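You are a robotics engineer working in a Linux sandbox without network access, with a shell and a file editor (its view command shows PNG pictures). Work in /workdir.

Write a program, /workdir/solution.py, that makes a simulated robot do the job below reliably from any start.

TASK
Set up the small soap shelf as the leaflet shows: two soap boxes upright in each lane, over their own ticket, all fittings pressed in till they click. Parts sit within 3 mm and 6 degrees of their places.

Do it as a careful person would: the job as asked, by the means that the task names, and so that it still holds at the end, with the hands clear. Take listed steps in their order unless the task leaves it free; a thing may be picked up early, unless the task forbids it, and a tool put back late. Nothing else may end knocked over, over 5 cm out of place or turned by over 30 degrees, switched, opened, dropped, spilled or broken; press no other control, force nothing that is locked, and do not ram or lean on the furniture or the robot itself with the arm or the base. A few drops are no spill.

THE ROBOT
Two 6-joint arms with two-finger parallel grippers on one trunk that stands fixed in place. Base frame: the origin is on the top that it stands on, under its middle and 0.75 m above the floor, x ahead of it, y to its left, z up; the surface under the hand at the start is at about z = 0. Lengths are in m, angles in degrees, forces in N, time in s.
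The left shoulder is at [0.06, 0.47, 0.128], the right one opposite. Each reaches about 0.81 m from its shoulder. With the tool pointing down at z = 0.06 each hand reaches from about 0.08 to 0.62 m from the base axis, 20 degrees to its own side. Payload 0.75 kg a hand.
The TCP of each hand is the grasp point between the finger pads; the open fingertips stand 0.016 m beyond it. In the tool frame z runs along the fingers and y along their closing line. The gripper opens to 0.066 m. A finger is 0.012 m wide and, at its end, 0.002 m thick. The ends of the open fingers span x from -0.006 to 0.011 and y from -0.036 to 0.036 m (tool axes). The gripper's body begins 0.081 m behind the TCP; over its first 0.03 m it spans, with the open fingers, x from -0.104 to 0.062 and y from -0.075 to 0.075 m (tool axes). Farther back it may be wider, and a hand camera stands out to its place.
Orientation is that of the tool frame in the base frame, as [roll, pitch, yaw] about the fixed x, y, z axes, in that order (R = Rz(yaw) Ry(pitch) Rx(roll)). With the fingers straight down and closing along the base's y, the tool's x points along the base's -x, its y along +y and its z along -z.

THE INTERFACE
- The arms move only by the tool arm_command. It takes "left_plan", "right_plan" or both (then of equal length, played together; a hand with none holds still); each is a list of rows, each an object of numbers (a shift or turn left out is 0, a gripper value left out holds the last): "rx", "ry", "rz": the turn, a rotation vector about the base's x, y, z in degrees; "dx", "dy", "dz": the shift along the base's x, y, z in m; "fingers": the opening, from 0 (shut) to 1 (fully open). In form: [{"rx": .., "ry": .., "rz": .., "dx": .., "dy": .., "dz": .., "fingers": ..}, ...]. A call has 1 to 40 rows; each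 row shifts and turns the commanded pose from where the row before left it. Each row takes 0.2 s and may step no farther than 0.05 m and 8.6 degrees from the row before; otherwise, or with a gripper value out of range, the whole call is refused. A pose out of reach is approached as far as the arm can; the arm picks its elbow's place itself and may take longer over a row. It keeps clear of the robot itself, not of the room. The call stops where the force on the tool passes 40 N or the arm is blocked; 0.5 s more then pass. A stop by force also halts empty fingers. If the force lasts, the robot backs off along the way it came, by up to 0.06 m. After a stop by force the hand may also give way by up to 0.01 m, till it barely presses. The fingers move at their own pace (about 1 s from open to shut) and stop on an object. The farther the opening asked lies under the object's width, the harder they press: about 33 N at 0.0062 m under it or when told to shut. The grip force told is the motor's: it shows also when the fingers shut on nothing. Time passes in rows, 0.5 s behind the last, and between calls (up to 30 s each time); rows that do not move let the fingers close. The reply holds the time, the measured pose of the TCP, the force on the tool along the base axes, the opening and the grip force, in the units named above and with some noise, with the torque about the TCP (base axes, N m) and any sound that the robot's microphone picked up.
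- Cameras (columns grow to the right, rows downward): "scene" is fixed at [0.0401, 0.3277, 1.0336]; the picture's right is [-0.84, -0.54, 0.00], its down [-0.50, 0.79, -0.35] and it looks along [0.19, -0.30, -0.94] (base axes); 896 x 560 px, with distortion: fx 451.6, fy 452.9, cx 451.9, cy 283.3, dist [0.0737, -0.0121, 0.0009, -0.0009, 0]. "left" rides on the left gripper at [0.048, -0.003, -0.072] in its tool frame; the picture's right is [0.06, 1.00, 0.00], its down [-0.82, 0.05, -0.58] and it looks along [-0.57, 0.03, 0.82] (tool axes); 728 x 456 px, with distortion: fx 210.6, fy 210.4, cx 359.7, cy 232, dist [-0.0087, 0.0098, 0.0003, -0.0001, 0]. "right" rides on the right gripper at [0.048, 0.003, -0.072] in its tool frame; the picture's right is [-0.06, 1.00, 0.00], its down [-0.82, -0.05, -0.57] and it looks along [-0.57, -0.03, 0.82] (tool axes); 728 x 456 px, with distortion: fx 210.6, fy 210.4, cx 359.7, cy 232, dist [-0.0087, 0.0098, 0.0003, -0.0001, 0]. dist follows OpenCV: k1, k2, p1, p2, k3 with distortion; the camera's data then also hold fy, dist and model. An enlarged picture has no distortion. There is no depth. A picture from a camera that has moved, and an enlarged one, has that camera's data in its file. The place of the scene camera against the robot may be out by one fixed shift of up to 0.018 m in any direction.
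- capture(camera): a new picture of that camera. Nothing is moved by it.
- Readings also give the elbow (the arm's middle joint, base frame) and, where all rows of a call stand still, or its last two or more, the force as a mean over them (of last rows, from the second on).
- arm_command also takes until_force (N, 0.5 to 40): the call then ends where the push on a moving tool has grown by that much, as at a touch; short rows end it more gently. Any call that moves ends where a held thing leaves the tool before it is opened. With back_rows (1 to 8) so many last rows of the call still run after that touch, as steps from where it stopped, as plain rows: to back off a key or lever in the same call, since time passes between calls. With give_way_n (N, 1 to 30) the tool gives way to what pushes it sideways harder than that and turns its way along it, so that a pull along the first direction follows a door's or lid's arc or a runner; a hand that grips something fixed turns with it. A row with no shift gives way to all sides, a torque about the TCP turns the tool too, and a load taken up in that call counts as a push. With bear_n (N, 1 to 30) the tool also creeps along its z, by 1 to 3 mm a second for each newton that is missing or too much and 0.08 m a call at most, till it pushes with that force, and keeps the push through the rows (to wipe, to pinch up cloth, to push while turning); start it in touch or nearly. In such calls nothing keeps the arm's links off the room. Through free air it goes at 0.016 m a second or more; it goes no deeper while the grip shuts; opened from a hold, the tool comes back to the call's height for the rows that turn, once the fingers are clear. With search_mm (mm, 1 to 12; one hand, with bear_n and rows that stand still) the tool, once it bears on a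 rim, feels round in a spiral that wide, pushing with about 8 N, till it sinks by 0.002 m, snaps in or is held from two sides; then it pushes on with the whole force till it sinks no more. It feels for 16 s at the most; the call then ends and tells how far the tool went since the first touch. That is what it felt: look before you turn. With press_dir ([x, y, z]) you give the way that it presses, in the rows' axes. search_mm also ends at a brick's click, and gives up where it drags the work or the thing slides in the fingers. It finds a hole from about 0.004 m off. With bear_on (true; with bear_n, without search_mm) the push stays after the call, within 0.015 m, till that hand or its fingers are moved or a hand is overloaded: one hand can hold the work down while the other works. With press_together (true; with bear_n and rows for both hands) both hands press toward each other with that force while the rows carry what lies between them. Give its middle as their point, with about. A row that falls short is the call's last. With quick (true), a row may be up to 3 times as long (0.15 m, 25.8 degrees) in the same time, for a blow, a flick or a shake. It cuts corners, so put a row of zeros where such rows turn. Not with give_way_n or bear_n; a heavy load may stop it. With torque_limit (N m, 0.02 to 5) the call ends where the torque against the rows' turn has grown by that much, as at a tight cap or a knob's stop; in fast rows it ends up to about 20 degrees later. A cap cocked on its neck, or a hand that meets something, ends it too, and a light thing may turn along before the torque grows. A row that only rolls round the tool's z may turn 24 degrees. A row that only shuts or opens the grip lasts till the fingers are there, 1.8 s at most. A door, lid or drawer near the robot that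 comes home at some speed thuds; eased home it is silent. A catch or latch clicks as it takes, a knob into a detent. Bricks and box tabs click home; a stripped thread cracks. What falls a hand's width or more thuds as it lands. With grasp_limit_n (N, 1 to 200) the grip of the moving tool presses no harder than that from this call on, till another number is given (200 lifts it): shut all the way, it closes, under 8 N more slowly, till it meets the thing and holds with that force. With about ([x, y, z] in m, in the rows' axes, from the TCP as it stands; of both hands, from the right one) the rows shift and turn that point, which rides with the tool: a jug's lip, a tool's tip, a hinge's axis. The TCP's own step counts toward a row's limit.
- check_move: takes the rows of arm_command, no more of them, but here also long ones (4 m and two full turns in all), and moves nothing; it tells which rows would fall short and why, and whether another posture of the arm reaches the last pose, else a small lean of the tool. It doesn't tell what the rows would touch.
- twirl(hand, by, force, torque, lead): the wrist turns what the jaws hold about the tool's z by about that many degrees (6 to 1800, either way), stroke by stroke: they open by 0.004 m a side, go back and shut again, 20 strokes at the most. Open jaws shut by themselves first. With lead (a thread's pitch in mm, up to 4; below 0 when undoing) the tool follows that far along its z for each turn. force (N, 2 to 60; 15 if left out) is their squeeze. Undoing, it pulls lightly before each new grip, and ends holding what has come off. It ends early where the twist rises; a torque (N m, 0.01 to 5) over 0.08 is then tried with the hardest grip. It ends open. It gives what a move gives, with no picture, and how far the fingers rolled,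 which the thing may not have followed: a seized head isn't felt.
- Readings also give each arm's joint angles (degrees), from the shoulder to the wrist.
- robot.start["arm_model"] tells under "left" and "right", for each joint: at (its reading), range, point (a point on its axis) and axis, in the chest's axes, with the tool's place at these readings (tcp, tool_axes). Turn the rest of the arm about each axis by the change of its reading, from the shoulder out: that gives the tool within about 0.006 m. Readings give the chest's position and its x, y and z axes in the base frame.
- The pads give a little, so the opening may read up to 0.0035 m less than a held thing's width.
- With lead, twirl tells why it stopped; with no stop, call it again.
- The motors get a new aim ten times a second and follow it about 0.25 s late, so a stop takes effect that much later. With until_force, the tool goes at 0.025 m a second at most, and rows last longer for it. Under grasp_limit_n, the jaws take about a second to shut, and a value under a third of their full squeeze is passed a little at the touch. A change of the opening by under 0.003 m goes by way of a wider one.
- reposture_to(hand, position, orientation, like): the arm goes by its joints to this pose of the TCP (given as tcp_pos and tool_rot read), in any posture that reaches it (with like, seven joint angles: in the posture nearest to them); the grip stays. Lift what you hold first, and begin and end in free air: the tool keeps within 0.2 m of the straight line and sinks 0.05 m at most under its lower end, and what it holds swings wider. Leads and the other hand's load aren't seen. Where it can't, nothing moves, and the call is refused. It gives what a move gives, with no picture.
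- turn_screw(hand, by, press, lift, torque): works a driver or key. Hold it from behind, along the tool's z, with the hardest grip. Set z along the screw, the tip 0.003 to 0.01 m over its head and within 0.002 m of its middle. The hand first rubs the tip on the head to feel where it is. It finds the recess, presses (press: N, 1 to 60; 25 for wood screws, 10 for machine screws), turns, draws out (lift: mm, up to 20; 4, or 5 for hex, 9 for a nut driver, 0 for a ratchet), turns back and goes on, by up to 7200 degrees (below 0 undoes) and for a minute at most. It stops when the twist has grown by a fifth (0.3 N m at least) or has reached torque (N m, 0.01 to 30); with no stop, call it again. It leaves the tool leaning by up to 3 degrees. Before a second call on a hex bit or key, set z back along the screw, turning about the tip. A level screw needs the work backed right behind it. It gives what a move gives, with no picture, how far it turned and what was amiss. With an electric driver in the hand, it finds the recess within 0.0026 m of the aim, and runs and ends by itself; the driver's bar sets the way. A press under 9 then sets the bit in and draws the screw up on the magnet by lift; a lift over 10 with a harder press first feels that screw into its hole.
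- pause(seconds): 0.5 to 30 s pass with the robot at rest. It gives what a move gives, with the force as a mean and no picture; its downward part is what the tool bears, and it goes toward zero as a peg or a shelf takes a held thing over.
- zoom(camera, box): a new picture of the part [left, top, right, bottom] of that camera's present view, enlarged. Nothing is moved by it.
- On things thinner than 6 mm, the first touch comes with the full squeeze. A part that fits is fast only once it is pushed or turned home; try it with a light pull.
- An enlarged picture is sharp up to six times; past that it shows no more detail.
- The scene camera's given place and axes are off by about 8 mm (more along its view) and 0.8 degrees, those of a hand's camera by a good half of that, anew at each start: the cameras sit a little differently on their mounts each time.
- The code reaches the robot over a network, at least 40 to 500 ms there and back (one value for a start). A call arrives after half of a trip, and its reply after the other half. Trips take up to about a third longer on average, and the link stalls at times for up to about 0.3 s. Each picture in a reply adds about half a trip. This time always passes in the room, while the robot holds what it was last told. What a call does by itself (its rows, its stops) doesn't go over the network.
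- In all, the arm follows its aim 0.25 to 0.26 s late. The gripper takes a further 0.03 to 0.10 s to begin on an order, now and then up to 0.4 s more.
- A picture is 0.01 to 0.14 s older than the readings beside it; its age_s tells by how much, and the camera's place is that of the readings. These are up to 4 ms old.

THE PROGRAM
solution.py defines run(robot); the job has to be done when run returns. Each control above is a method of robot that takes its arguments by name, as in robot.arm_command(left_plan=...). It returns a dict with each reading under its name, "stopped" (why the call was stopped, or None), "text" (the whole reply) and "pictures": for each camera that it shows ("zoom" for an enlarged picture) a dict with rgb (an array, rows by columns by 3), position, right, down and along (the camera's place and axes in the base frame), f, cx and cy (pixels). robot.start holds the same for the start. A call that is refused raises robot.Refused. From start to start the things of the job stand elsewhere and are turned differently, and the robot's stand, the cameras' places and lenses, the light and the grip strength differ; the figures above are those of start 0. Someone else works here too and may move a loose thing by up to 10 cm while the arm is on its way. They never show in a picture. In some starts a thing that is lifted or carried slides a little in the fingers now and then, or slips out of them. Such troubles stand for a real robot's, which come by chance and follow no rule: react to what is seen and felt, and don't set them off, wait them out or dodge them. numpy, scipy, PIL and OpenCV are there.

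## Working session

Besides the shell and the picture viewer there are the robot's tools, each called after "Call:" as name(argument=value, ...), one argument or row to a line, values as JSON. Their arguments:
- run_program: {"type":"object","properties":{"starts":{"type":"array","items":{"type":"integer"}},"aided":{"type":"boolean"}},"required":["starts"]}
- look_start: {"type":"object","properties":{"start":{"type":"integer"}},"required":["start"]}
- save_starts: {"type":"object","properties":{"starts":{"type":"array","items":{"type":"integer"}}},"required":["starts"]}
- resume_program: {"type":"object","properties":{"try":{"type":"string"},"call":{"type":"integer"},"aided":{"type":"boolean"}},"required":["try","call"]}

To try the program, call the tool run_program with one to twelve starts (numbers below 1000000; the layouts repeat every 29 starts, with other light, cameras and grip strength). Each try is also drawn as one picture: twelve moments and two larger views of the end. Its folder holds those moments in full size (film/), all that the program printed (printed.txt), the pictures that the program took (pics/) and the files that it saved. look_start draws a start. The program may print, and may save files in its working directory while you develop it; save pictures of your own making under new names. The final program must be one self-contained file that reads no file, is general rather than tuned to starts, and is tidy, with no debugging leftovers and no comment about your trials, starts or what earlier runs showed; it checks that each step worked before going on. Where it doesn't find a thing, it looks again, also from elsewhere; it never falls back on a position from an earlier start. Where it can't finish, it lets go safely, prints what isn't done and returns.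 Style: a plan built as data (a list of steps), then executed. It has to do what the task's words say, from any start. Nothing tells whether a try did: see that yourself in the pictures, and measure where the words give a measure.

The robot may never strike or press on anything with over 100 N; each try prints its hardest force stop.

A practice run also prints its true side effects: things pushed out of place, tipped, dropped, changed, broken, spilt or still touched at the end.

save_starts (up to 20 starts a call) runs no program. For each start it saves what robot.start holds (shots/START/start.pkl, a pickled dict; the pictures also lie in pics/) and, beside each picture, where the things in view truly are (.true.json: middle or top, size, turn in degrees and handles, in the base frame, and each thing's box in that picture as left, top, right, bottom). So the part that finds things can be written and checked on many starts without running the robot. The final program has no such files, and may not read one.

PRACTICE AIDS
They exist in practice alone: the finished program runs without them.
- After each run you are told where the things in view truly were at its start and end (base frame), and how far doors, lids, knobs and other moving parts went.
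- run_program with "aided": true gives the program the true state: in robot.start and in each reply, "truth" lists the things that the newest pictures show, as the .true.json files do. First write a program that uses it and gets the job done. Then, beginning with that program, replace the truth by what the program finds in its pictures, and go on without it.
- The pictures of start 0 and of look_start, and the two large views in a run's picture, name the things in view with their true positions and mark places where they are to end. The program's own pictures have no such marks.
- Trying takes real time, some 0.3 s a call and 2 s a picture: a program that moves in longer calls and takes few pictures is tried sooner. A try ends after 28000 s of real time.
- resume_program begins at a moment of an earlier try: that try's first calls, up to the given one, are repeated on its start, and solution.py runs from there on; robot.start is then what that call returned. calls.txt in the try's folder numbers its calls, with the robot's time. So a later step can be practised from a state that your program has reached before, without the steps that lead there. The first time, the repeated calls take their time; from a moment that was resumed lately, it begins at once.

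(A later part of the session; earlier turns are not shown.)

```bash
cd /workdir; cat src/e_base.py src/f_find.py src/g_world.py
```

```text
# ---------------------------------------------------------------- the base, and calibration by it

def locate_base(view, guess, reach, slots=SLOTS, hiders=()):
    """Fit the base in one picture, starting from a guess that may be off by reach."""
    traces = base_traces(slots)
    if reach > 4 * MM:
        guess = slide_to_edges([view], traces, guess, hiders, reach, min(reach * 4, 8 * DEG),
                               max(reach / 12, 1.5 * MM))
    reaches = (8, 6, 4, 3, 2, 1.2, 0.8) if reach > 15 * MM else (3, 2, 1.2, 0.8)
    eye = apply(inverse(guess), view.pose[:3, 3])
    return fit_edges([view], traces, guess, spread(reach / 2, reach * 2, about=eye), hiders, reaches)


def search_base(views):
    """The empty base's pose, by matching its pattern to the pictures as seen from above."""
    cell = 4 * MM
    grid = np.stack(np.meshgrid(np.arange(-0.12, 0.76, cell), np.arange(-0.6, 0.6, cell), [DECK * MM],
                                indexing="ij"), -1)[:, :, 0]
    u, v = np.abs(np.mgrid[-47:48, -47:48] * cell / MM)
    pattern = np.float32((u < 164) & (v < 94)) - 2 * ((u < 152) & (v < 82))
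    u, v = np.mgrid[-47:48, -47:48] * cell / MM
    for middle_u, middle_v, wide, long in SLOTS:
        pattern[(abs(u - middle_u) < wide / 2) & (abs(v - middle_v) < long / 2)] = 1.5
    pattern = np.float32(pattern - pattern.sum() / np.count_nonzero(pattern) * (pattern != 0))
    turned = {yaw: cv2.warpAffine(pattern, cv2.getRotationMatrix2D((47, 47), yaw, 1), (95, 95))
              for yaw in range(0, 360, 5)}
    matches = []
    for view in views:
        pixels = view.project(grid)
        level = sample(view.map("bright"), pixels)
        seen = view.sees(pixels) & (np.linalg.norm(grid - view.pose[:3, 3], axis=-1) < 0.5)
        around = cv2.blur(level * seen, (15, 15)) / (cv2.blur(np.float32(seen), (15, 15)) + 1e-3)
        relief = np.float32(np.clip((level - around) * 4, -1, 1) * seen)
        scores = {yaw: cv2.filter2D(relief, -1, kernel) for yaw, kernel in turned.items()}
        yaw = max(scores, key=lambda angle: scores[angle].max())
        x, y, _ = grid.reshape(-1, 3)[scores[yaw].argmax()]
        matches.append((scores[yaw].max(), view, flat(x, y, yaw * DEG)))
    fits = [locate_base(view, guess @ flat(0, 0, turn), 24 * MM)
            for _, view, guess in sorted(matches, key=lambda m: -m[0])[:3] for turn in (0, np.pi)]
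    best = max(fits, key=lambda fit: fit.count * fit.support ** 3)
    if best.support < 0.7:
        raise Trouble("the base is not to be seen")
    return flat(*best.pose[:2, 3], yaw_of(best.pose))


def calibrate(arms, base, sightings):
    """Set the arms' joint offsets and camera mounts so that all sightings of the base agree.

    A sighting is a picture, the base's pose in its camera and a weight. Returns the base's pose."""
    scale = np.r_[np.tile([3 * DEG] * 6 + [3 * MM] * 3 + [0.5 * DEG] * 3, 2), 0.1, 0.1, 0.5]

    def misses(values):
        values = values * scale
        for arm, own in zip(arms, values[:24].reshape(2, 12)):
            arm.offsets, arm.mount = own[:6], arm.given_mount @ from_twist(own[6:])
        placed = base @ flat(*values[24:])
        return np.array([weight @ to_twist(inverse(
            view.arm.forward(view.read + view.arm.offsets) @ view.arm.mount @ seen) @ placed)
            for view, seen, weight in sightings]), placed

    def residuals(values):
        miss = misses(values)[0]
        return np.r_[(miss / (1 + (miss ** 2).sum(1, keepdims=True) / 30) ** 0.25).ravel(), values]

    return misses(least_squares(residuals, np.zeros(27), max_nfev=25).x)[1]


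def sighting(view, fit):
    eye = apply(inverse(fit.pose), view.pose[:3, 3])
    doubt = (np.linalg.inv(fit.weight / 4 + spread(0.1, 1.0))
             + np.linalg.inv(spread(0.7 * MM, 0.15 * DEG, about=eye)))
    return view, inverse(view.pose) @ fit.pose, np.linalg.cholesky(np.linalg.inv(doubt)).T
# ---------------------------------------------------------------- finding loose parts

def nearest_views(views, point, count=8):
    """The pictures that show a point from nearest."""
    near = sorted((view for view in views if view.sees(view.project(point))),
                  key=lambda view: np.linalg.norm(view.pose[:3, 3] - point))
    return [view for view in near[:count] if np.linalg.norm(view.pose[:3, 3] - point) < 0.55]


def blobs(view, colour, fixed, things, on_base=False):
    """Patches of a colour that nothing known explains, each with how promising it is."""
    unknown = ~grown(view.paint([thing.body for thing in things] + fixed * (colour == "white")), 3)
    patch = cv2.morphologyEx(np.uint8(view.mask(colour) & unknown), cv2.MORPH_CLOSE, np.ones((3, 3)))
    count, labels, stats, centres = cv2.connectedComponentsWithStats(patch)
    for k in np.flatnonzero(stats[1:, 4] > 25) + 1:
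        at = view.ground(centres[k], 0.02)
        far = np.linalg.norm(at - view.pose[:3, 3])
        pixel = far / view.focal[0] * view.rays(centres[k]).dot(view.rays(centres[k])) ** -0.75
        free = all(shape.distance(apply(inverse(placed), at + (0, 0, 0.01))) > 0 for shape, placed in fixed)
        if free and far < 0.5 and 1e-4 < stats[k, 4] * pixel ** 2 < 0.012:
            blob = labels == k
            round_it = view.mask("table")[grown(blob, 5) & ~grown(blob, 2)].mean()
            if round_it > 0.15:
                yield round_it - 2 * far, view, blob, centres[k]


def guesses(view, blob, centre, kinds, count=4):
    """The things whose silhouettes fit a blob best."""
    x, y, wide, high = cv2.boundingRect(np.uint8(blob))
    half = int(0.9 * max(wide, high)) + 6
    corner, scale = np.int32(centre) - half, 32 / half
    window = np.array([[scale, 0, 0], [0, scale, 0]]) - np.c_[np.zeros((2, 2)), (corner - 0.5) * scale + 0.5]
    own, table = (cv2.warpAffine(np.float32(m), window, (64, 64)) for m in (blob, view.mask("table")))
    found = []
    for kind in kinds:
        for rest in kind.rests:
            middle = apply(rest, kind.shape.middle)
            at = view.ground(centre, middle[2])
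            options = []
            for yaw in np.arange(0, 180 if kind.two_faced and rest is kind.rests[0] else 360, 12) * DEG:
                placed = flat(*at[:2], yaw) @ pose(middle * (-1, -1, 0)) @ rest
                shade = np.float32(view.paint([(kind.shape, placed)], corner, (64, 64), scale))
                hit, miss = (cv2.matchTemplate(np.pad(m, 10), shade, cv2.TM_CCORR) for m in (own, table))
                overlap = hit / (own.sum() + 0.7 * miss + 0.3 * (shade.sum() - hit))
                row, column = np.unravel_index(overlap.argmax(), overlap.shape)
                moved = view.ground(centre + (np.array([column, row]) - 10) / scale, middle[2]) - at
                options.append((overlap.max(), Thing(kind, shifted(placed, moved))))
            values = np.array([value for value, _ in options])
            peaks = (values >= np.roll(values, 1)) & (values >= np.roll(values, -1))
            found += [(value + 0.08 * (rest is kind.rests[0]), thing)
                      for (value, thing), peak in zip(options, peaks) if peak and value > 0.45]
    return [thing for _, thing in sorted(found, key=lambda item: -item[0])[:count]]


def agreement(views, thing, others, unseen=0.0):
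    """How well the pictures bear a thing out, from 0 to 1; near to unseen where others hide it."""
    near = [other.body for other in others if np.linalg.norm(other.middle - thing.middle) < 0.2]
    scores, weights = [], []
    for view in views:
        pixels = view.project(apply(thing.pose, thing.kind.shape.corners))
        low, high = np.clip(np.int32([pixels.min(0) - 12, pixels.max(0) + 12]), 0, view.size)
        if (high - low).min() < 4:
            continue
        window = np.s_[low[1]:high[1], low[0]:high[0]]
        far = np.linalg.norm(thing.middle - view.pose[:3, 3])
        shown = ~view.blind[window] & ~grown(view.paint(near, low, high - low), 1)
        shade = view.paint([thing.body], low, high - low) > 0
        step = int(np.clip(MM * view.focal[0] / far, 1, 3))
        inside, ring = shade & shown, grown(shade, 4 * step) & ~grown(shade, step) & shown
        if inside.sum() > 20 and ring.any():
            own, table = view.mask(thing.kind.colour)[window], view.mask("table")[window]
            hit, miss = own[inside].mean(), table[inside].mean()
            scores.append(hit / (0.3 + 0.7 * (hit + miss)) * (1 - 0.8 * own[ring].mean()))
            weights.append(inside.sum() / shade.sum() / far)
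    return (np.dot(scores, weights) + 0.5 * unseen) / (sum(weights) + 0.5)


def best_guess(views, patch, kinds, things):
    """The thing that explains a blob best in all the pictures, and its score."""
    best = (0.0, None)
    for thing in guesses(*patch, kinds):
        near = nearest_views(views, thing.middle)
        if agreement(near, thing, things) > 0.2:
            for reach, turn, step in ((21, 12, 3), (9, 3, 1.5)):
                thing.pose = slide_to_edges(near, thing.kind.traces, thing.pose, (),
                                            reach * MM, turn * DEG, step * MM)
            score = agreement(near, thing, things) + 0.03 * thing.upright
            best = max(best, (score, thing), key=lambda item: item[0])
    return best


def wanting(things):
    return [kind for kind in KINDS if sum(thing.kind is kind for thing in things) < kind.count]


def find_things(views, fixed, others, least=0.65):
    """The parts that the pictures show besides the others, each with its score."""
    found, doubtful = {}, {}

    def keep(thing, score):
        if all(gap(thing.body, body) > -5 * MM for body in fixed + [t.body for t in [*others, *found]]):
            found[thing] = score

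    for colour in dict.fromkeys(kind.colour for kind in KINDS):
        patches = [patch for view in views for patch in blobs(view, colour, fixed, others)]
        tried = np.zeros((0, 3))
        for _, view, blob, centre in sorted(patches, key=lambda patch: -patch[0]):
            things, at = [*others, *found], view.ground(centre, 0.02)
            if (grown(view.paint([thing.body for thing in things]), 3)[blob].mean() > 0.5
                    or (np.linalg.norm(tried - at, axis=1) < 0.05).sum() > 3):
                continue
            score, thing = best_guess(views, (view, blob, centre),
                                      [kind for kind in KINDS if kind.colour == colour], things)
            if score > 0.86:
                keep(thing, score)
            else:
                tried = np.vstack([tried, at])
                if score > least:
                    doubtful[thing] = score
    for thing in sorted(doubtful, key=doubtful.get, reverse=True):
        things = [*others, *found]
        if thing.kind in wanting(things) and agreement(nearest_views(views, thing.middle), thing, things) > least:
            keep(thing, doubtful[thing])
    return found


# ---------------------------------------------------------------- finding a part that has fallen

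def tumbled(views, eye, guess, things):
    """Poses like a guess for a thing that may lean on others or lie on top of them, with their scores."""
    kind, middle, ray = guess.kind, guess.kind.shape.middle, guess.middle - eye
    start = max((Thing(kind, shifted(guess.pose, ray * height / ray[2])) for height in np.arange(0, 0.08, 0.01)),
                key=lambda thing: agreement(views, thing, things))
    hiders = [thing for thing in things if np.linalg.norm(thing.middle - start.middle) < 0.15]
    for tilt in [(0, 0), *arc((0, 0), 30 * DEG, 0, 270, 4)]:
        axis = np.r_[tilt, 0] @ start.pose[:3, :3]
        tilted = start.pose @ pose(middle) @ from_twist(np.r_[0, 0, 0, axis]) @ pose(-middle)
        fit = fit_edges(views, kind.traces, tilted, spread(20 * MM, 30 * DEG, about=middle), hiders,
                        (14, 14, 10, 7, 5, 3, 2, 1.5))
        yield agreement(views, Thing(kind, fit.pose), things), fit.support, Thing(kind, fit.pose)
# ---------------------------------------------------------------- what stands on the table

CELL = 5 * MM
CELL_X, CELL_Y = np.arange(-0.06, 0.86, CELL), np.arange(-0.7, 0.86, CELL)
CELLS = np.stack(np.meshgrid(CELL_X, CELL_Y, [0.0], indexing="ij"), -1)[:, :, 0]
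STAND = Shape(
    [prism(arc((0, 0), 55, 0, 315, 8), (0, 60), 2), block((-200, 32), both(32), (0, 600))]
    + [solid for y in both(SHOULDER[1] / MM) for solid in (
        prism(arc((SHOULDER[0] / MM, y), 108, 22.5, 337.5, 8), (0, 22), 2),
        prism(arc((SHOULDER[0] / MM, y), 66, 22.5, 337.5, 8), (0, 160), 2))], spacing=12 * MM)


def room(back, left, foot, span):
    """The two walls, and the leaflet that leans back from its foot (mm)."""
    return Shape([block((back, back + 100), (-900, left), (0, 700)),
                  block((-300, back), (left, left + 100), (0, 700)),
                  prism([(foot, 0), (foot + 140, 265), (back, 265), (back, 0)], span, 1)], spacing=12 * MM)


def table_counts(views, points):
    """In how many pictures the table shows at each point, or behind it."""
    counts = np.zeros(points.shape[:-1], int)
    for view in views:
        pixels = view.project(points)
        near = np.linalg.norm(points - view.pose[:3, 3], axis=-1) < 0.7
        counts += near & view.sees(pixels) & pick_pixels(~grown(~view.mask("table"), 1), pixels)
    return counts


def bare_cells(views):
    return cv2.morphologyEx(np.uint8(table_counts(views, CELLS) > 0), cv2.MORPH_OPEN, np.ones((3, 3))) > 0


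class World:
    """The room, the base and the parts, as far as they are known."""

    def __init__(self):
        self.room = room(630, 585, 440, (-300, 350))        # the space that is safe until it is seen
        self.base, self.things = None, []
        self.clutter = np.zeros((0, 3))
        self.mishaps = []                                   # the tool's poses at which a move has failed

    @property
    def fixed(self):
        base = [] if self.base is None else [(BASE, self.base)]
        return [(self.room, np.eye(4)), (STAND, np.eye(4))] + base

    @property
    def loose(self):
        return [thing for thing in self.things if not thing.fitted]

    def near(self, point, besides=None, reach=0.2):
        return [thing for thing in self.things
                if thing is not besides and np.linalg.norm(thing.middle - point) < reach]

    def add(self, thing):
        """Take in a part that is found late, and so was taken for clutter."""
        self.things.append(thing)
        self.clutter = self.clutter[thing.kind.shape.distance(apply(inverse(thing.pose), self.clutter)) > 0.03]

    def having(self, things):
        other = copy.copy(self)
        other.things = things
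        return other

    def at_turn_of(self, kind):
        """The last step for a kind of part, and the world as it will be by then."""
        index = max(k for k, step in enumerate(PLAN) if step.kind is kind)
        left = [thing for thing in self.loose if any(step.kind is thing.kind for step in PLAN[index:])]
        return PLAN[index], self.having(
            left + [Thing(step.kind, self.base @ step.seat, True) for step in PLAN[:index]])

    def measure_room(self, views):
        """The walls and the leaflet stand where the bare table ends."""
        bare = bare_cells(views)
        left = np.median(np.where(bare, CELL_Y, 0).max(1)[(CELL_X > 0.25) & (CELL_X < 0.6)])
        ends = np.where(bare, CELL_X[:, None], 0).max(0)
        within = (CELL_Y > -0.45) & (CELL_Y < left - 0.05)
        back = np.percentile(ends[within], 75)
        short = np.r_[0, within & (ends < back - 0.1), 0]
        runs = np.flatnonzero(np.diff(short)).reshape(-1, 2)
        first, last = max(runs, key=lambda run: run[1] - run[0], default=(0, 1))
        self.room = room(back / MM, left / MM, np.percentile(ends[first:last], 70) / MM,
                         CELL_Y[[first, last]] / MM)

    def measure_clutter(self, views):
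        """Whatever else hides the table stands as high as no view of the table passes."""
        bodies = self.fixed + [thing.body for thing in self.things]
        hidden = np.zeros(CELLS.shape[:2], int)
        for view in views:
            pixels = view.project(CELLS)
            hidden += view.sees(pixels) & ~pick_pixels(grown(view.paint(bodies), 3), pixels)
        spots = CELLS[cv2.morphologyEx(np.uint8((hidden > 1) & ~bare_cells(views)), cv2.MORPH_OPEN,
                                       np.ones((2, 2))) > 0]
        for shape, placed in bodies:
            spots = spots[shape.distance(apply(inverse(placed), spots + (0, 0, CELL))) > 0.02]
        columns = spots[:, None] + np.arange(0, 0.15, CELL)[:, None] * (0, 0, 1)
        self.clutter = columns[np.cumsum(table_counts(views, columns), 1) == 0]

    def clearance(self, body, ignore=None, table=True):
        """How much room a placed shape has beyond the margin that each neighbour calls for."""
        shape, placed = body
        margins = zip(self.fixed, (10 * MM, 8 * MM, 1 * MM))
        margins = [*margins, *((thing.body, (1 if thing.fitted else 4) * MM)
                               for thing in self.things if thing is not ignore)]
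        least = min(gap(body, other) - margin for other, margin in margins)
        if table:
            least = min(least, apply(placed, shape.corners)[:, 2].min() - 2 * MM)
        near = self.clutter[(np.abs(self.clutter - placed[:3, 3]) < 0.2).all(1)]
        return min(least, shape.nearest(apply(inverse(placed), near), 0.03) - 6 * MM)

    def arm_clearance(self, arm, q, opening, ignore=None, held=None):
        """The same for an arm, whose gripper must also keep off its links.

        With held, the part that is ignored is in the hand, at that pose in the tool's frame."""
        tool, (elbow, corner) = arm.forward(q), arm.elbow(q)
        wrist = tool[:3, 3] - tool[:3, 2] * HAND
        links = np.vstack([np.linspace(arm.shoulder, elbow, 10),
                           np.linspace(elbow, wrist + unit(elbow - wrist) * 0.105, 8)])
        hand = gripper(opening)
        bodies = [(hand, tool)] + ([] if held is None else [(ignore.kind.shape, tool @ held)])
        return min(*(self.clearance(body, ignore) for body in bodies),
                   self.room.nearest(np.r_[links, [corner]], 0.1) - 0.045,
                   hand.nearest(apply(inverse(tool), links), 0.1) - 0.025)
```

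```bash
cd /workdir; cat src/h_plan.py
```

```text
# ---------------------------------------------------------------- choosing how to move a part

CARRY = 0.12                # height of the fingertips, and of what they hold, on the way
TILTS = np.r_[-90:-20:10, -20:20:5, 20:91:10]
ASIDE = np.array([(0, 0)] + [spot for far in (8, 16, 28, 42) for spot in arc((0, 0), far, 0, 315, 8)]) * MM


@dataclass(frozen=True, eq=False)
class Hold:
    grip: Grip
    tool: np.ndarray        # the tool's pose in the part's frame
    cost: float = 0.0
    leeway: float = 0.0     # how much of the margins it may use up


@dataclass
class Move:
    arm: Arm
    thing: Thing
    hold: Hold
    take: list              # the tool's poses from above the part down to it
    opening: float          # of the fingers on that way
    way: list               # the part's poses from above its goal down to it
    step: Step = None       # what it completes; none for a stop on the table


@functools.lru_cache(None)
def holds(kind):
    """All the ways to hold a part with nothing but the pads touching it."""
    found = []
    for grip, sign, tilt in itertools.product(kind.grips, (1, -1), TILTS):
        closing = np.eye(3)[grip.axis] * sign
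        axes = np.c_[np.cross(closing, grip.along), closing, grip.along] @ rot_y(tilt * DEG)
        tool = pose(np.array(grip.tips) * MM - axes @ TIPS, axes)
        shut, opened = (gap((gripper(opening), tool), (kind.shape, np.eye(4)), 5 * MM)
                        for opening in (grip.width + 4, grip.width + 10))
        if shut > 0.9 * MM:
            found.append(Hold(grip, tool, grip.cost + 2 * (1 - opened / (5 * MM)) ** 2))
    return found


def suits(hold, rest):
    """Whether a hold comes from above, and clear of the table, when the part lies like this."""
    tool = rest @ hold.tool
    return tool[2, 2] < -0.55 and apply(tool, gripper(hold.grip.opening).corners)[:, 2].min() > 2 * MM


@functools.lru_cache(None)
def stages(kind):
    """The ways to lie from which a part can be stood up: each with the number of moves that this
    takes, and the holds for the first of them."""
    found, left = [(kind.shape.rests[0], 0, [])], kind.shape.rests[1:]
    for moves in (1, 2):
        useful = [hold for hold in holds(kind) if any(suits(hold, rest) for rest, *_ in found)]
        for rest in left:
            if onward := [hold for hold in useful if suits(hold, rest)]:
                found.append((rest, moves, onward))
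        left = [rest for rest in left if not any(rest is stage[0] for stage in found)]
    return found


def way_down(kind, placed):
    """The poses of a part on its way down to the table."""
    top = np.ptp(apply(placed, kind.shape.corners)[:, 2])
    return [raised(placed, height) for height in (max(top - 8 * MM, 40 * MM), 20 * MM, 8 * MM, 0)]


def rise(kind, placed, hold):
    """How far the fingers must rise from a hold to be well above the part."""
    top = apply(placed, kind.shape.corners)[:, 2].max()
    return max(top + 18 * MM - apply(placed @ hold.tool, TIPS)[2], 45 * MM)


def rising(kind, placed, hold, up=(0, 0, 1)):
    return [shifted(placed, np.multiply(up, far)) for far in (rise(kind, placed, hold) / up[2], 20 * MM, 0)]


def strain(arm, tool, fine=True):
    """How awkward a pose is for an arm; infinite out of reach. A stretched arm is poor at fine work."""
    slant = math.degrees(math.acos(min(-tool[2, 2], 1)))
    if slant > 62:
        return np.inf
    q = arm.backward(tool)
    spare = arm.spare(q) / DEG
    if spare < 1.5:
        return np.inf
    return ((slant / 32) ** 2 + max(1 - spare / 14, 0) ** 2 * 2 + (q[5] / np.pi) ** 2 * 0.3
            + fine * (max(62 - q[2] / DEG, 0) / 14) ** 2)


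def within_reach(arm, placed, tool):
    """A part's pose, leant towards the shoulder if the arm that holds it needs that."""
    across = np.cross((0, 0, 1), unit((arm.shoulder - placed[:3, 3]) * (1, 1, 0)))
    for lean in (0, 4, 8, 12):
        leant = pose(placed[:3, 3], cv2.Rodrigues(across * lean * DEG)[0] @ placed[:3, :3])
        if arm.backward(leant @ tool)[2] > LOWEST[2] + 12 * DEG:
            break
    return leant


def squeeze(world, arm, tools, opening, ignore, leeway):
    """How cramped some poses are; infinite where one of them touches."""
    least = 8 * MM
    for tool in tools:
        least = min(least, world.arm_clearance(arm, arm.backward(tool), opening, ignore))
        if least < -leeway:
            return np.inf
    return (1 - least / (8 * MM)) ** 2 * 2


def climb(world, arm, tool, opening, thing=None, held=None):
    """Postures from a pose up to carrying height, as steep as reach and room allow; none if it is shut in."""
    lowest = apply(tool, TIPS)[2] if held is None else apply(tool @ held, thing.kind.shape.corners)[:, 2].min()
    path, height = [arm.backward(tool)], max(CARRY - lowest, 0)
    needed = min(world.arm_clearance(arm, path[0], opening, thing, held), 0) - 0.1 * MM
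    count = int(np.ceil(height / (25 * MM)))
    for _ in range(count):
        for aside in ASIDE:
            higher = shifted(tool, (*aside, height / count))
            q = arm.backward(higher)
            if arm.spare(q) > DEG and world.arm_clearance(arm, q, opening, thing, held) > needed:
                break
        else:
            return None
        path, tool = path + [q], higher
    return path


class Option:
    """A hold at one end of a move. Whether it has room is worked out only when asked."""

    def __init__(self, world, arm, thing, hold, way, opening, extra=0.0):
        self.world, self.arm, self.thing, self.hold = world, arm, thing, hold
        self.way, self.opening = way, opening
        tool = way[-1] @ hold.tool
        self.strain = strain(arm, tool)
        if self.strain < np.inf:
            self.way = [within_reach(arm, way[0], hold.tool), *way[1:]]
            self.strain = max(self.strain, *(strain(arm, stop @ hold.tool, False) for stop in self.way[:2]))
            self.strain += hold.cost / 2 + extra + 1.5 * sum(
                np.less(apart(tool, mishap), (25 * MM, 14 * DEG)).all() for mishap in world.mishaps)

    def cost(self):
        tools = [stop @ self.hold.tool for stop in self.way[::-1]]
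        cost = self.strain + squeeze(self.world, self.arm, tools, self.opening, self.thing, self.hold.leeway)
        free = cost < np.inf and climb(self.world, self.arm, tools[-1], self.opening, self.thing,
                                       inverse(self.hold.tool))
        return cost if free else np.inf


def take_options(world, arms, thing, placed):
    """Ways to take a part; where they are poor, also with the fingers leaning, which tip it a little."""
    options, top = [], apply(placed, thing.kind.shape.corners)[:, 2].max()
    for leans in ((0,), (-8, 8), (-16, 16)):
        for arm, hold, lean in itertools.product(arms, holds(thing.kind), leans):
            grip = hold.grip
            tips, axis = np.array(grip.tips) * MM, np.cross(placed[2, :3], np.eye(3)[grip.axis])
            tipped = placed @ pose(tips) @ from_twist(np.r_[0, 0, 0, axis * lean * DEG]) @ pose(-tips)
            opening = grip.opening + 2 * round((top - apply(placed, tips)[2]) / MM * abs(lean) * DEG)
            up = unit((0, 0, 1) - placed[:3, grip.axis] * placed[2, grip.axis])
            if (tipped @ hold.tool)[2, 2] < -0.4 and up[2] > 0.6 and opening <= FULL_OPENING:
                options.append(Option(world, arm, thing, hold, rising(thing.kind, tipped, hold, up), opening,
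                                      abs(lean) / 6))
        options = [option for option in options if option.strain < np.inf]
        if cheapest([[option] for option in options], 2.5)[1]:
            break
    return options


def seat_options(world, arms, thing, step, choice):
    turns = [np.eye(4)] + [flat(0, 0, np.pi)] * thing.kind.two_faced
    options = (Option(world, arm, thing, hold, [world.base @ step.seat @ stop @ turn for stop in step.way],
                      step.opening(hold.grip))
               for arm in arms for hold in choice for turn in turns)
    return [option for option in options if option.strain < np.inf]


def pairs(takes, puts):
    """The moves that use one arm and one hold at both ends."""
    by_hold = {}
    for put in puts:
        by_hold.setdefault((put.arm, put.hold), []).append(put)
    return [(take, put) for take in takes for put in by_hold.get((take.arm, take.hold), ())]


def cheapest(chains, limit=np.inf):
    """The chain of options that costs least, with its cost."""
    best = (limit, None)
    for bound, chain in sorted(((sum(o.strain for o in chain), chain) for chain in chains),
                               key=lambda item: item[0]):
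        if bound >= best[0]:
            break
        for option in chain:
            bound += option.cost - option.strain
            if bound >= best[0]:
                break
        else:
            best = (bound, chain)
    return best


def free_places(world, thing):
    """Where on the table a thing could stand, each with how crowded it is there."""
    spots = np.array(list(itertools.product(np.arange(0.14, 0.6, 0.04), np.arange(-0.38, 0.4, 0.04), [0])))
    room = np.full(len(spots), 0.09)
    for shape, placed in world.fixed + [other.body for other in world.things if other is not thing]:
        room = np.minimum(room, shape.distance(apply(inverse(placed), spots + (0, 0, CELL))))
    return [(flat(x, y, yaw * DEG), (0.09 - free) * 20)
            for (x, y, _), free in zip(spots, room) if free > 0.03 for yaw in range(0, 360, 30)]


def best_of(options, count, limit):
    chosen = []
    for option in sorted(options, key=lambda option: option.strain):
        if len(chosen) < count and option.strain < limit and option.cost < limit:
            chosen.append(option)
    return chosen


def stop_over(world, later, thing, takes, rest, onward, limit, keep_off):
    """The cheapest move to the table after which one of the onward holds can take the part later on."""
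    ranked = []
    for spot, crowding in free_places(world, thing) if takes and onward else ():
        if keep_off is None or np.linalg.norm(spot[:3, 3] - keep_off) > 0.17:
            placed = spot @ rest
            first = min(take.cost + strain(take.arm, placed @ take.hold.tool) for take in takes)
            if first < limit:
                second = min(cost + strain(arm, placed @ hold.tool) for arm, hold, cost in onward)
                ranked.append((crowding + first + second, crowding, placed))
    best = (limit, None)
    for rank, (bound, crowding, placed) in enumerate(sorted(ranked, key=lambda item: item[0])[:600]):
        if bound >= best[0] - 0.3 or (best[1] and rank > 60):
            break
        if world.clearance((thing.kind.shape, raised(placed, MM)), thing, table=False) < 12 * MM:
            continue
        down = way_down(thing.kind, placed)
        first, chain = cheapest(pairs(takes, [
            Option(world, take.arm, thing, take.hold, down, take.hold.grip.opening, crowding)
            for take in takes]), best[0])
        if chain:
            second, goes_on = cheapest(
                ([Option(later, arm, thing, hold, rising(thing.kind, placed, hold), hold.grip.opening, cost)]
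                 for arm, hold, cost in onward), best[0] - first)
            if goes_on:
                best = (first + second, as_move(*chain))
    return best


def relay(world, later, arms, thing, step, limit, keep_off=None):
    """The cheapest move to a stop on the table from which a part can later go to its place.

    A fallen part that cannot be stood up at once is turned part of the way."""
    takes, best = take_options(world, arms, thing, thing.pose), (limit, None)
    for rest, moves, choice in stages(thing.kind)[:1 if thing.upright else None]:
        if moves:
            onward = [(arm, hold, 5 * moves) for arm in arms for hold in choice]
        else:
            onward = [(arm, put.hold, put.cost) for arm in arms for put in best_of(
                seat_options(later, [arm], thing, step, holds(thing.kind)), 5, limit)]
        fitting = best_of([take for take in takes if suits(take.hold, rest)], 14, limit)
        best = min(best, stop_over(world, later, thing, fitting, rest, onward, best[0], keep_off),
                   key=lambda found: found[0])
    return best


def as_move(take, put, step=None):
    return Move(take.arm, take.thing, take.hold, [stop @ take.hold.tool for stop in take.way],
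                take.opening, put.way, step)


def easiest_take(world, arms, thing):
    return cheapest([option] for option in take_options(world, arms, thing, thing.pose))[0]


def fetching(world, arms, thing, limit, keep_off=None):
    """A move that brings a part to where it is easy to take when its turn comes."""
    step, later = world.at_turn_of(thing.kind)
    return relay(world, later, arms, thing, step, limit, keep_off)[1]


def early_move(world, arms):
    """A move for a part that the shelf would hem in before its turn, if there is one."""
    for thing in world.loose:
        then = easiest_take(world.at_turn_of(thing.kind)[1], arms, thing)
        if then > 4 and then > easiest_take(world, arms, thing) + 2:
            move = fetching(world, arms, thing, 20)
            if move:
                return move


def next_move(world, arms, step):
    """The best move towards a step: straight to its place, to a stop on the table, or making room."""
    parts = [thing for thing in world.loose if thing.kind is step.kind]
    parts = [thing for thing in parts if gap(thing.body, (BASE, world.base)) < 3 * MM
             or thing.middle[2] > 0.055 or not thing.upright] or parts
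    cost, chain = cheapest([pair for thing in parts if thing.upright for pair in pairs(
        take_options(world, arms, thing, thing.pose), seat_options(world, arms, thing, step, holds(step.kind)))])
    move = chain and as_move(*chain, step)
    for thing in parts:
        if cost > 4:
            longer, first = relay(world, world, arms, thing, step, min(cost - 2, 20))
            if first:
                cost, move = longer + 2, first
    for thing in parts:
        for other in sorted(world.loose, key=lambda other: np.linalg.norm(other.middle - thing.middle))[1:5]:
            if not move and easiest_take(
                    world.having([t for t in world.things if t is not other]), arms, thing) < np.inf:
                move = fetching(world, arms, other, 20, thing.middle)
    if not move:
        raise Trouble(f"no {step.kind.name} can be brought to its place")
    return move


def ways_on(world, load, step):
    """The way for a part that is in the hand already: to a step's place, or else to the table."""
    arm, thing = load.arm, load.thing
    hold = Hold(load.grip, inverse(load.pose), leeway=1.5 * MM)
    if step:
        _, chain = cheapest([option] for option in seat_options(world, [arm], thing, step, [hold]))
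        if chain:
            return chain[0].way, step
    places = [(spot @ rest, crowding + 5 * moves) for rest, moves, _ in stages(thing.kind) if suits(hold, rest)
              for spot, crowding in free_places(world, thing)]
    _, chain = cheapest(
        [Option(world, arm, thing, hold, way_down(thing.kind, placed), load.grip.opening, cost)]
        for placed, cost in places + load.stop_over
        if world.clearance((thing.kind.shape, raised(placed, MM)), thing, table=False) > 12 * MM)
    if not chain:
        raise Trouble(f"there is no room to set the {thing.kind.name} down")
    return chain[0].way, None


def route(world, arm, start, goal, opening, thing=None, held=None):
    """Postures that lead from one to another clear of everything, as directly as can be."""
    def room(path):
        least = 0.02
        for a, b in zip(path, path[1:]):
            for q in np.linspace(a, b, int(np.abs((b - a) * (2, 2, 2, 1, 1, 0.5)).max() / (6 * DEG)) + 2)[1:-1]:
                least = min(least, world.arm_clearance(arm, q, opening, thing, held))
        return least

    def drawn_in(q):
        return np.r_[q[0], PARKED[1:5], q[5]]

    middle = (start + goal) / 2
    paths = [[start, goal], [start, arm.backward(raised(arm.forward(middle), 0.04)), goal],
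             [start, middle - (12 * DEG, 0, 0, 0, 0, 0), goal],
             [start, drawn_in(middle), goal], [start, drawn_in(start), drawn_in(goal), goal]]
    rooms = []
    for path in paths:
        rooms.append(room(path) if min(map(arm.spare, path[1:-1]), default=1) > 0 else -1)
        if rooms[-1] > 8 * MM:
            break
    if max(rooms) < -4 * MM:
        raise Trouble(f"no free way for the {arm.side} arm")
    return paths[int(np.argmax(rooms))][1:]


def vantages(world, arm, target, count, besides=()):
    """Some postures, unlike each other and those besides, from which the camera sees a point."""
    found = []
    for yaw, tilt, lean, side, far in itertools.product(
            range(0, 360, 24), (-30, -15, 0, 20), (-15, 0, 15), (-0.6, 0, 0.6), (0.24, 0.3)):
        axes = pointing_down(yaw * DEG, tilt * DEG, lean * DEG)
        tool = pose(target - axes @ apply(arm.mount, unit(np.array([side, -0.55, 1])) * far), axes)
        if tool[2, 3] > CARRY + 0.03 and arm.spare(q := arm.backward(tool)) > 5 * DEG:
            found.append(q)
    chosen = []
    while found and len(chosen) < count:
        others = np.array([*besides, *chosen] or [PARKED])
        unlike = np.linalg.norm((np.array(found)[:, None] - others) * (2, 2, 2, 2, 2, 0.6), axis=2).min(1)
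        q = found.pop(int(unlike.argmax()))
        if world.arm_clearance(arm, q, FULL_OPENING) > 15 * MM:
            chosen.append(q)
    return sorted(chosen, key=lambda q: q[5])
```

```bash
cd /workdir; cat src/i_job.py
```

```text
# ---------------------------------------------------------------- the work

# Postures from which each hand looks over its half of the table: waist, radius, tilt and roll.
SWEEP = [(75, 0.38, 5, 0), (42, 0.42, 15, 0), (20, 0.41, 18, 0), (0, 0.40, 20, 0), (14, 0.45, 0, -90),
         (5, 0.38, 5, -90), (8, 0.28, 0, -90), (15, 0.36, 10, 0), (45, 0.31, 0, 0), (88, 0.31, 0, 0),
         (90, 0.32, 0, 165), (55, 0.33, 0, 165), (15, 0.35, 0, 165)]


@dataclass
class Load:
    arm: Arm
    thing: Thing
    grip: Grip
    pose: np.ndarray        # of the part in the tool's frame
    stop_over: list         # the place on the table that it is bound for, if any, with what that is worth
    tries: int = 0          # how often it has been offered to its place


class Job:
    def __init__(self, robot):
        self.arms = [Arm(robot, side) for side in ("left", "right")]
        for arm in self.arms:
            arm.gains = white_balance(robot.start["pictures"][arm.side]["rgb"])
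        self.world = World()
        self.busy = self.arms[0]    # the arm that worked last
        self.focus = None           # where to look after some trouble
        self.attempt = []           # the tool's pose that is being tried, if any
        self.load = None
        self.retreat = None         # in a tight place: the pose to go back to, and how wide to open
        self.done = []

    # getting about

    def travel(self, arm, tool, opening=None):
        """Rise, cross over and come down to a pose; the other arm makes room first."""
        for other in self.arms:
            if other is not arm:
                self.park(other)
        self.cross(arm, tool, opening)

    def cross(self, arm, tool, opening=None):
        load = self.load if self.load and self.load.arm is arm else None
        hand = (round(max(arm.opening, opening or 0)), *((load.thing, load.pose) if load else ()))
        up, down = (climb(self.world, arm, end, *hand) for end in (arm.tool, tool))
        if not (up and down):
            raise Trouble(f"no room for the {arm.side} arm above its work")
        arm.go(up[1:] + route(self.world, arm, up[-1], down[-1], *hand) + down[-2::-1], opening)

    def park(self, arm):
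        if np.abs(arm.read - PARKED).max() > 8 * DEG:
            self.cross(arm, arm.forward(PARKED + arm.offsets))

    # looking

    def sweep(self):
        views = []
        for arm in self.arms:
            self.park(arm)
        for arm in self.arms:
            for waist, radius, tilt, roll in SWEEP:
                facing = rot_z(arm.sign * waist * DEG)
                arm.go([arm.posture(pose(arm.shoulder * (1, 1, 0) + facing @ (radius, 0, 0.23),
                                         facing @ rot_y(-tilt * DEG) @ pointing_down(arm.sign * roll * DEG)))],
                       FULL_OPENING)
                views.append(arm.look())
            arm.go([PARKED])
        return views

    def survey(self):
        """Find the base, calibrate both arms by it, then measure all that stands on the table."""
        world, sightings = self.world, []
        for arm in self.arms:
            arm.go([PARKED])
        views = self.sweep()
        world.base = search_base(views)

        def sight(view):
            view.arm.locate(view)
            if (np.linalg.norm(view.pose[:3, 3] - world.base[:3, 3]) < 0.42
                    and len(outline_in(view, base_traces(SLOTS), world.base, ())[0]) > 300):
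                known = sum(seen[0].arm is view.arm for seen in sightings)
                fit = locate_base(view, world.base, (36 if known < 4 else 20) * MM)
                if fit.support > 0.7:
                    sightings.append(sighting(view, fit))
                    world.base = calibrate(self.arms, world.base, sightings)

        for view in sorted(views, key=lambda view: np.linalg.norm(view.pose[:3, 3] - world.base[:3, 3])):
            sight(view)
        for arm in self.arms:
            had = [view.read + arm.offsets for view, *_ in sightings if view.arm is arm]
            for q in vantages(world, arm, world.base[:3, 3], 6, had):
                self.travel(arm, arm.forward(q))
                views.append(arm.look())
                sight(views[-1])
            if sum(view.arm is arm for view, *_ in sightings) < 4:
                raise Trouble(f"the {arm.side} hand does not see the base well enough")
        for view in views:
            view.arm.locate(view)
        world.measure_room(views)
        world.things = list(find_things(views, world.fixed, []))
        world.measure_clutter(views)
        self.focus = world.base[:3, 3]

    def take_in(self, views):
        """Forget the loose things that these pictures show to be gone, and add the new ones."""
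        world = self.world

        def borne_out(thing, unseen):
            others = [other for other in world.things if other is not thing]
            return agreement(nearest_views(views, thing.middle), thing, others, unseen)

        world.things = [thing for thing in world.things if thing.fitted or borne_out(thing, 1.0) > 0.6]
        for new in find_things(views, world.fixed, world.things):
            alike = [thing for thing in world.things if thing.kind is new.kind]
            world.add(new)
            if len(alike) >= new.kind.count:
                world.things.remove(min((thing for thing in alike + [new] if not thing.fitted),
                                        key=lambda thing: borne_out(thing, 0.7)))
        DEV.world(self, views)

    def look_at(self, arm, point, count, views):
        had = [view.read + arm.offsets for view in views if view.arm is arm]
        for q in vantages(self.world, arm, point * (1, 1, 0), count, had):
            self.travel(arm, arm.forward(q), FULL_OPENING)
            views.append(arm.look())

    def look_around(self, point):
        """Take in what stands round a point, and look farther while a part is missing."""
        views = []
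        for arms, count in (([self.busy], 4), (self.arms, 5), ([], 0)):
            for arm in arms:
                self.look_at(arm, point, count, views)
            if not arms:
                views += self.sweep()
            self.take_in(views)
            if not wanting(self.world.things):
                return

    def refit(self, view, thing):
        """Fit a thing that rests on something, near where it is thought to be."""
        traces, hiders = thing.kind.traces, self.world.near(thing.middle, thing)
        guess = thing.pose
        for reach, turn, step in ((21, 12, 3), (6, 3, 1.5)):
            guess = slide_to_edges([view], traces, guess, hiders, reach * MM, turn * DEG, step * MM)
        prior = spread(np.array((8, 8, 0.6)) * MM, np.array((0.7, 0.7, 8)) * DEG, guess[:3, :3])
        return fit_edges([view], traces, guess, prior, hiders)

    def measure_load(self, view):
        """See how the part sits between the fingers: as it was gripped, unless it clearly has slid."""
        load = self.load
        hiders = self.world.near(view.tool[:3, 3], load.thing, 0.3)

        def fit_from(held, slide, turn):
            prior = spread(np.array((slide, 0.7, slide)) * MM, np.array((1.5, turn, 1.5)) * DEG, held[:3, :3],
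                           apply(inverse(held), TIPS))
            return fit_edges([view], load.thing.kind.traces, view.tool @ held, prior, hiders)

        def merit(fit):
            return fit.count * (1.7 - 0.7 / max(fit.support, 0.01))

        fit = fit_from(load.pose, 0.9, 2)
        if fit.support < 0.7:
            down = unit(view.tool[2, :3] * (-1, 0, -1)) * MM
            slid = max((fit_from(pose(TIPS + down * far, rot_y(turn * DEG)) @ pose(-TIPS) @ load.pose, 2, 4)
                        for far, turn in itertools.product((0, 4.5, 9, -5), (0, -8, 8))), key=merit)
            if merit(slid) > merit(fit) + 0.25 * slid.count and slid.support > min(0.8, fit.support + 0.3):
                fit = slid
        DEV.held(view, load, fit)
        if fit.support < 0.45:
            raise Trouble(f"the {load.thing.kind.name} does not sit in the fingers as it should")
        load.pose = inverse(view.tool) @ fit.pose
        load.thing.pose = fit.pose

    def measure_base(self, view):
        """The base's pose as this picture has it, by the empty slots and the fittings."""
        base = self.world.base
        empty = [step.place[:2] + step.slot for step in PLAN if step.slot and step not in self.done]
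        near = self.world.near(base[:3, 3], reach=0.25)
        traces = [outline_in(view, base_traces(empty), base, near)]
        for thing in near:
            if thing.fitted and thing.kind not in BOXES.values():
                point, out, colours = outline_in(view, thing.kind.traces, thing.pose,
                                                 [other for other in near if other is not thing])
                on_base = inverse(base) @ thing.pose
                traces.append((apply(on_base, point), out @ on_base[:3, :3].T, colours))
        prior = spread(0.8 * MM, 0.3 * DEG, about=apply(inverse(base), view.pose[:3, 3]))
        fit = fit_edges([view], lambda eye: traces, base, prior, reaches=(2, 1.2, 0.8))
        DEV.base(view, self, traces, fit)
        return fit.pose if fit.support > 0.45 and fit.count > 30 else base

    # handling

    def follow(self, arm, tool, within=2.2 * MM):
        """Move carefully to a pose near things, and make sure that nothing was in the way."""
        for _ in range(4):
            arm.go(arm.line(tool), pace=0.015)
            DEV.moved(arm, tool)
            miss = apply(arm.tool, TIPS) - apply(tool, TIPS)
            if np.linalg.norm(miss[:2]) < within and abs(miss[2]) < within + 0.8 * MM:
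                return
        if np.linalg.norm(miss) > 5 * MM:
            raise Trouble("something is in the way of the hand")

    def pick(self, move):
        arm, thing, grip = move.arm, move.thing, move.hold.grip
        self.busy, self.focus = arm, thing.middle
        self.travel(arm, move.take[0], FULL_OPENING)
        view = arm.look()
        fit = self.refit(view, thing)
        DEV.seen(view, self, thing, fit)
        shift, turn = apart(thing.pose, fit.pose)
        if fit.support < 0.55 or shift > 12 * MM or turn > 12 * DEG:
            self.world.things.remove(thing)
            raise Trouble(f"the {thing.kind.name} is not where it was")
        change, thing.pose = fit.pose @ inverse(thing.pose), fit.pose
        hover, tool = change @ move.take[0], change @ move.take[-1]
        self.attempt = [tool]
        arm.go(arm.line(hover), move.opening, pace=0.02)
        self.retreat, up = (hover, move.opening), unit((move.take[1] - move.take[2])[:3, 3])
        for height, within in ((24, 3), (9, 2.5), (0, 1.8)):
            self.follow(arm, shifted(tool, up * height * MM), within * MM)
        arm.set_fingers(0)
        DEV.gripped(arm, grip)
        if not grip.least < arm.opening < grip.width + 1.5 + (move.opening - grip.opening) * 0.6:
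            raise Trouble(f"the fingers did not close on the {thing.kind.name}")
        held = inverse(arm.tool) @ tool @ inverse(move.hold.tool)
        held[1, 3] -= apply(held, np.array(grip.tips) * MM)[1]
        self.load = Load(arm, thing, grip, held, [] if move.step else [(move.way[-1], -2)])
        self.back_off(arm)
        self.attempt = []

    def back_off(self, arm):
        """Leave a tight place the way that the hand came in."""
        if self.retreat:
            (tool, _), self.retreat = self.retreat, None
            first = shifted(arm.tool, (tool[:3, 3] - arm.tool[:3, 3]) * (0, 0, 0.45))
            arm.go(arm.line(first, tool), pace=0.012)

    def put(self, way, step):
        """Set the load down along a way: on the shelf, or without a step on the table."""
        load = self.load
        arm, thing = load.arm, load.thing
        load.tries += 1
        self.travel(arm, way[0] @ inverse(load.pose))
        view, planned = arm.look(), load.pose
        self.measure_load(view)
        shift, turn = apart(planned @ pose(thing.kind.shape.middle), load.pose @ pose(thing.kind.shape.middle))
        if shift > 5 * MM or turn > 5 * DEG:
            raise Trouble(f"the {thing.kind.name} has slid in the fingers")
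        change = self.measure_base(view) @ inverse(self.world.base) if step else np.eye(4)
        tools = [change @ stop @ inverse(load.pose) for stop in way]
        opening = step.opening(load.grip) if step else load.grip.opening
        self.retreat, self.attempt = (tools[0], opening), tools[-1:]
        for tool in tools[1:-1]:
            self.follow(arm, tool, (1.3 if step else 3) * MM)
        if step and step.slot:
            self.press(arm, tools[-1])
        else:
            self.lower(arm, tools[-1])
        arm.release(opening)
        DEV.moved(arm, tools[-1], 'released')
        self.load, self.retreat, thing.pose, self.focus = None, None, way[-1], way[-1][:3, 3]
        hold = Hold(load.grip, inverse(load.pose))
        up = thing.pose[:3, 2] if step else np.array([0, 0, 1.0])
        entry = within_reach(arm, shifted(thing.pose, up * rise(thing.kind, thing.pose, hold)), hold.tool)
        arm.go(arm.line(shifted(arm.tool, (way[1] - way[-1])[:3, 3]), entry @ hold.tool), pace=0.012)
        if step:
            self.confirm(arm, thing, step)
        self.attempt = []

    def lower(self, arm, tool):
        """Bring a part down until it stands."""
        arm.go(arm.line(raised(tool, -MM)), pace=0.008, touching=True)
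        DEV.moved(arm, tool)
        for _ in range(3):
            height = arm.tool[2, 3]
            arm.push(2.2)
            DEV.moved(arm, tool)
            if height - MM < arm.tool[2, 3] < tool[2, 3] + 2.5 * MM:
                break
        if apart(arm.tool, tool)[0] > 5 * MM:
            raise Trouble(f"the {self.load.thing.kind.name} does not come down as it should")
        arm.relax(1.0)
        DEV.moved(arm, tool)

    def press(self, arm, tool):
        """Push a fitting home until it clicks."""
        name, arm.clicks = self.load.thing.kind.name, []
        arm.go(arm.line(tool), pace=0.008, touching=True)
        DEV.moved(arm, tool)
        for _ in range(7):
            miss = apply(arm.tool, TIPS) - apply(tool, TIPS)
            if arm.clicked or arm.force[2] > 25:
                break
            if miss[2] > 5 * MM and np.linalg.norm(miss[:2]) > 2.4 * MM:
                raise Trouble(f"the {name} has met the rim of its slot")
            arm.push(4.5)
            DEV.moved(arm, tool)
        if not arm.clicked:
            raise Trouble(f"the {name} does not click")
        arm.relax(2.5)
        DEV.moved(arm, tool)

    def confirm(self, arm, thing, step):
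        """A fitting must not have popped out again; a box must be seen to stand in its place."""
        thing.pose = self.world.base @ step.seat
        if step.slot and not arm.clicked:
            raise Trouble(f"the {thing.kind.name} has popped out again")
        if not step.slot:
            arm.set_fingers(FULL_OPENING)
            view, others = arm.look(), self.world.near(thing.middle, thing)
            seen = max(agreement([view], Thing(thing.kind, thing.pose @ flat(0, back * MM)), others)
                       for back in (0, 3, 6))
            DEV.check(view, self, thing, seen)
            if seen < 0.55:
                raise Trouble(f"the {thing.kind.name} does not stand in its place")
        thing.fitted = True
        self.done.append(step)

    def get_clear(self):
        """Stop pushing, notice a lost load, and leave any tight place."""
        arm = self.busy
        arm.relax()
        if self.load and arm.opening < self.load.grip.least:
            self.world.things.remove(self.load.thing)
            self.load, self.focus = None, apply(arm.tool, TIPS)
        if not self.load:
            arm.set_fingers(self.retreat[1] if self.retreat else FULL_OPENING)
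        self.back_off(arm)

    def recover(self):
        self.get_clear()
        if not self.load:
            self.look_around(self.focus)

    def advance(self, step):
        """Make one move towards a step."""
        load = self.load
        if load:
            goes_on = load.thing.kind is step.kind and not load.stop_over and load.tries < 4
            self.put(*ways_on(self.world, load, step if goes_on else None))
        else:
            move = step is PLAN[0] and early_move(self.world, self.arms)
            move = move or next_move(self.world, self.arms, step)
            DEV.move(self, step, move)
            self.pick(move)
            self.put(move.way, move.step)

    def carry_out(self, step):
        troubles, shaken = 0, False
        for _ in range(20):
            try:
                if shaken:
                    self.recover()
                shaken = False
                self.advance(step)
            except Trouble as trouble:
                print(f"At {step}: {trouble}.")
                DEV.trouble(self, trouble)
                self.world.mishaps += self.attempt
                self.attempt, troubles, shaken = [], troubles + 1, True
            if step in self.done:
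                return
            if troubles > 9:
                break
        raise Trouble(f"{step} could not be placed")

    def inspect(self):
        """Look the shelf over; a step whose part is not seen in its place is not done."""
        views = []
        self.look_at(self.busy, self.world.base[:3, 3], 3, views)
        for step in PLAN:
            *others, part = sorted(self.world.things, key=lambda thing: -np.linalg.norm(
                (self.world.base @ step.seat - thing.pose)[:3, 3]))
            DEV.log('  inspect', step, round(agreement(views, part, others, 1.0), 2))
            if agreement(views, part, others, 1.0) < 0.4:
                self.done.remove(step)

    def let_go(self):
        """Set down what is still held, and bring both hands clear."""
        for _ in range(3):
            try:
                self.get_clear()
                if self.load:
                    self.put(*ways_on(self.world, self.load, None))
                for arm in self.arms:
                    self.park(arm)
                return
            except Trouble as trouble:
                print(f"While letting go: {trouble}.")


def run(robot):
    job = Job(robot)
    try:
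        job.survey()
        for step in PLAN:
            job.carry_out(step)
        job.inspect()
    except (Trouble, robot.Refused) as trouble:
        print(f"Giving up: {trouble}.")
    job.let_go()
    for step in PLAN:
        if step not in job.done:
            print(f"Not done: {step}.")
    print(f"{len(job.done)} of {len(PLAN)} parts are in place.")
```

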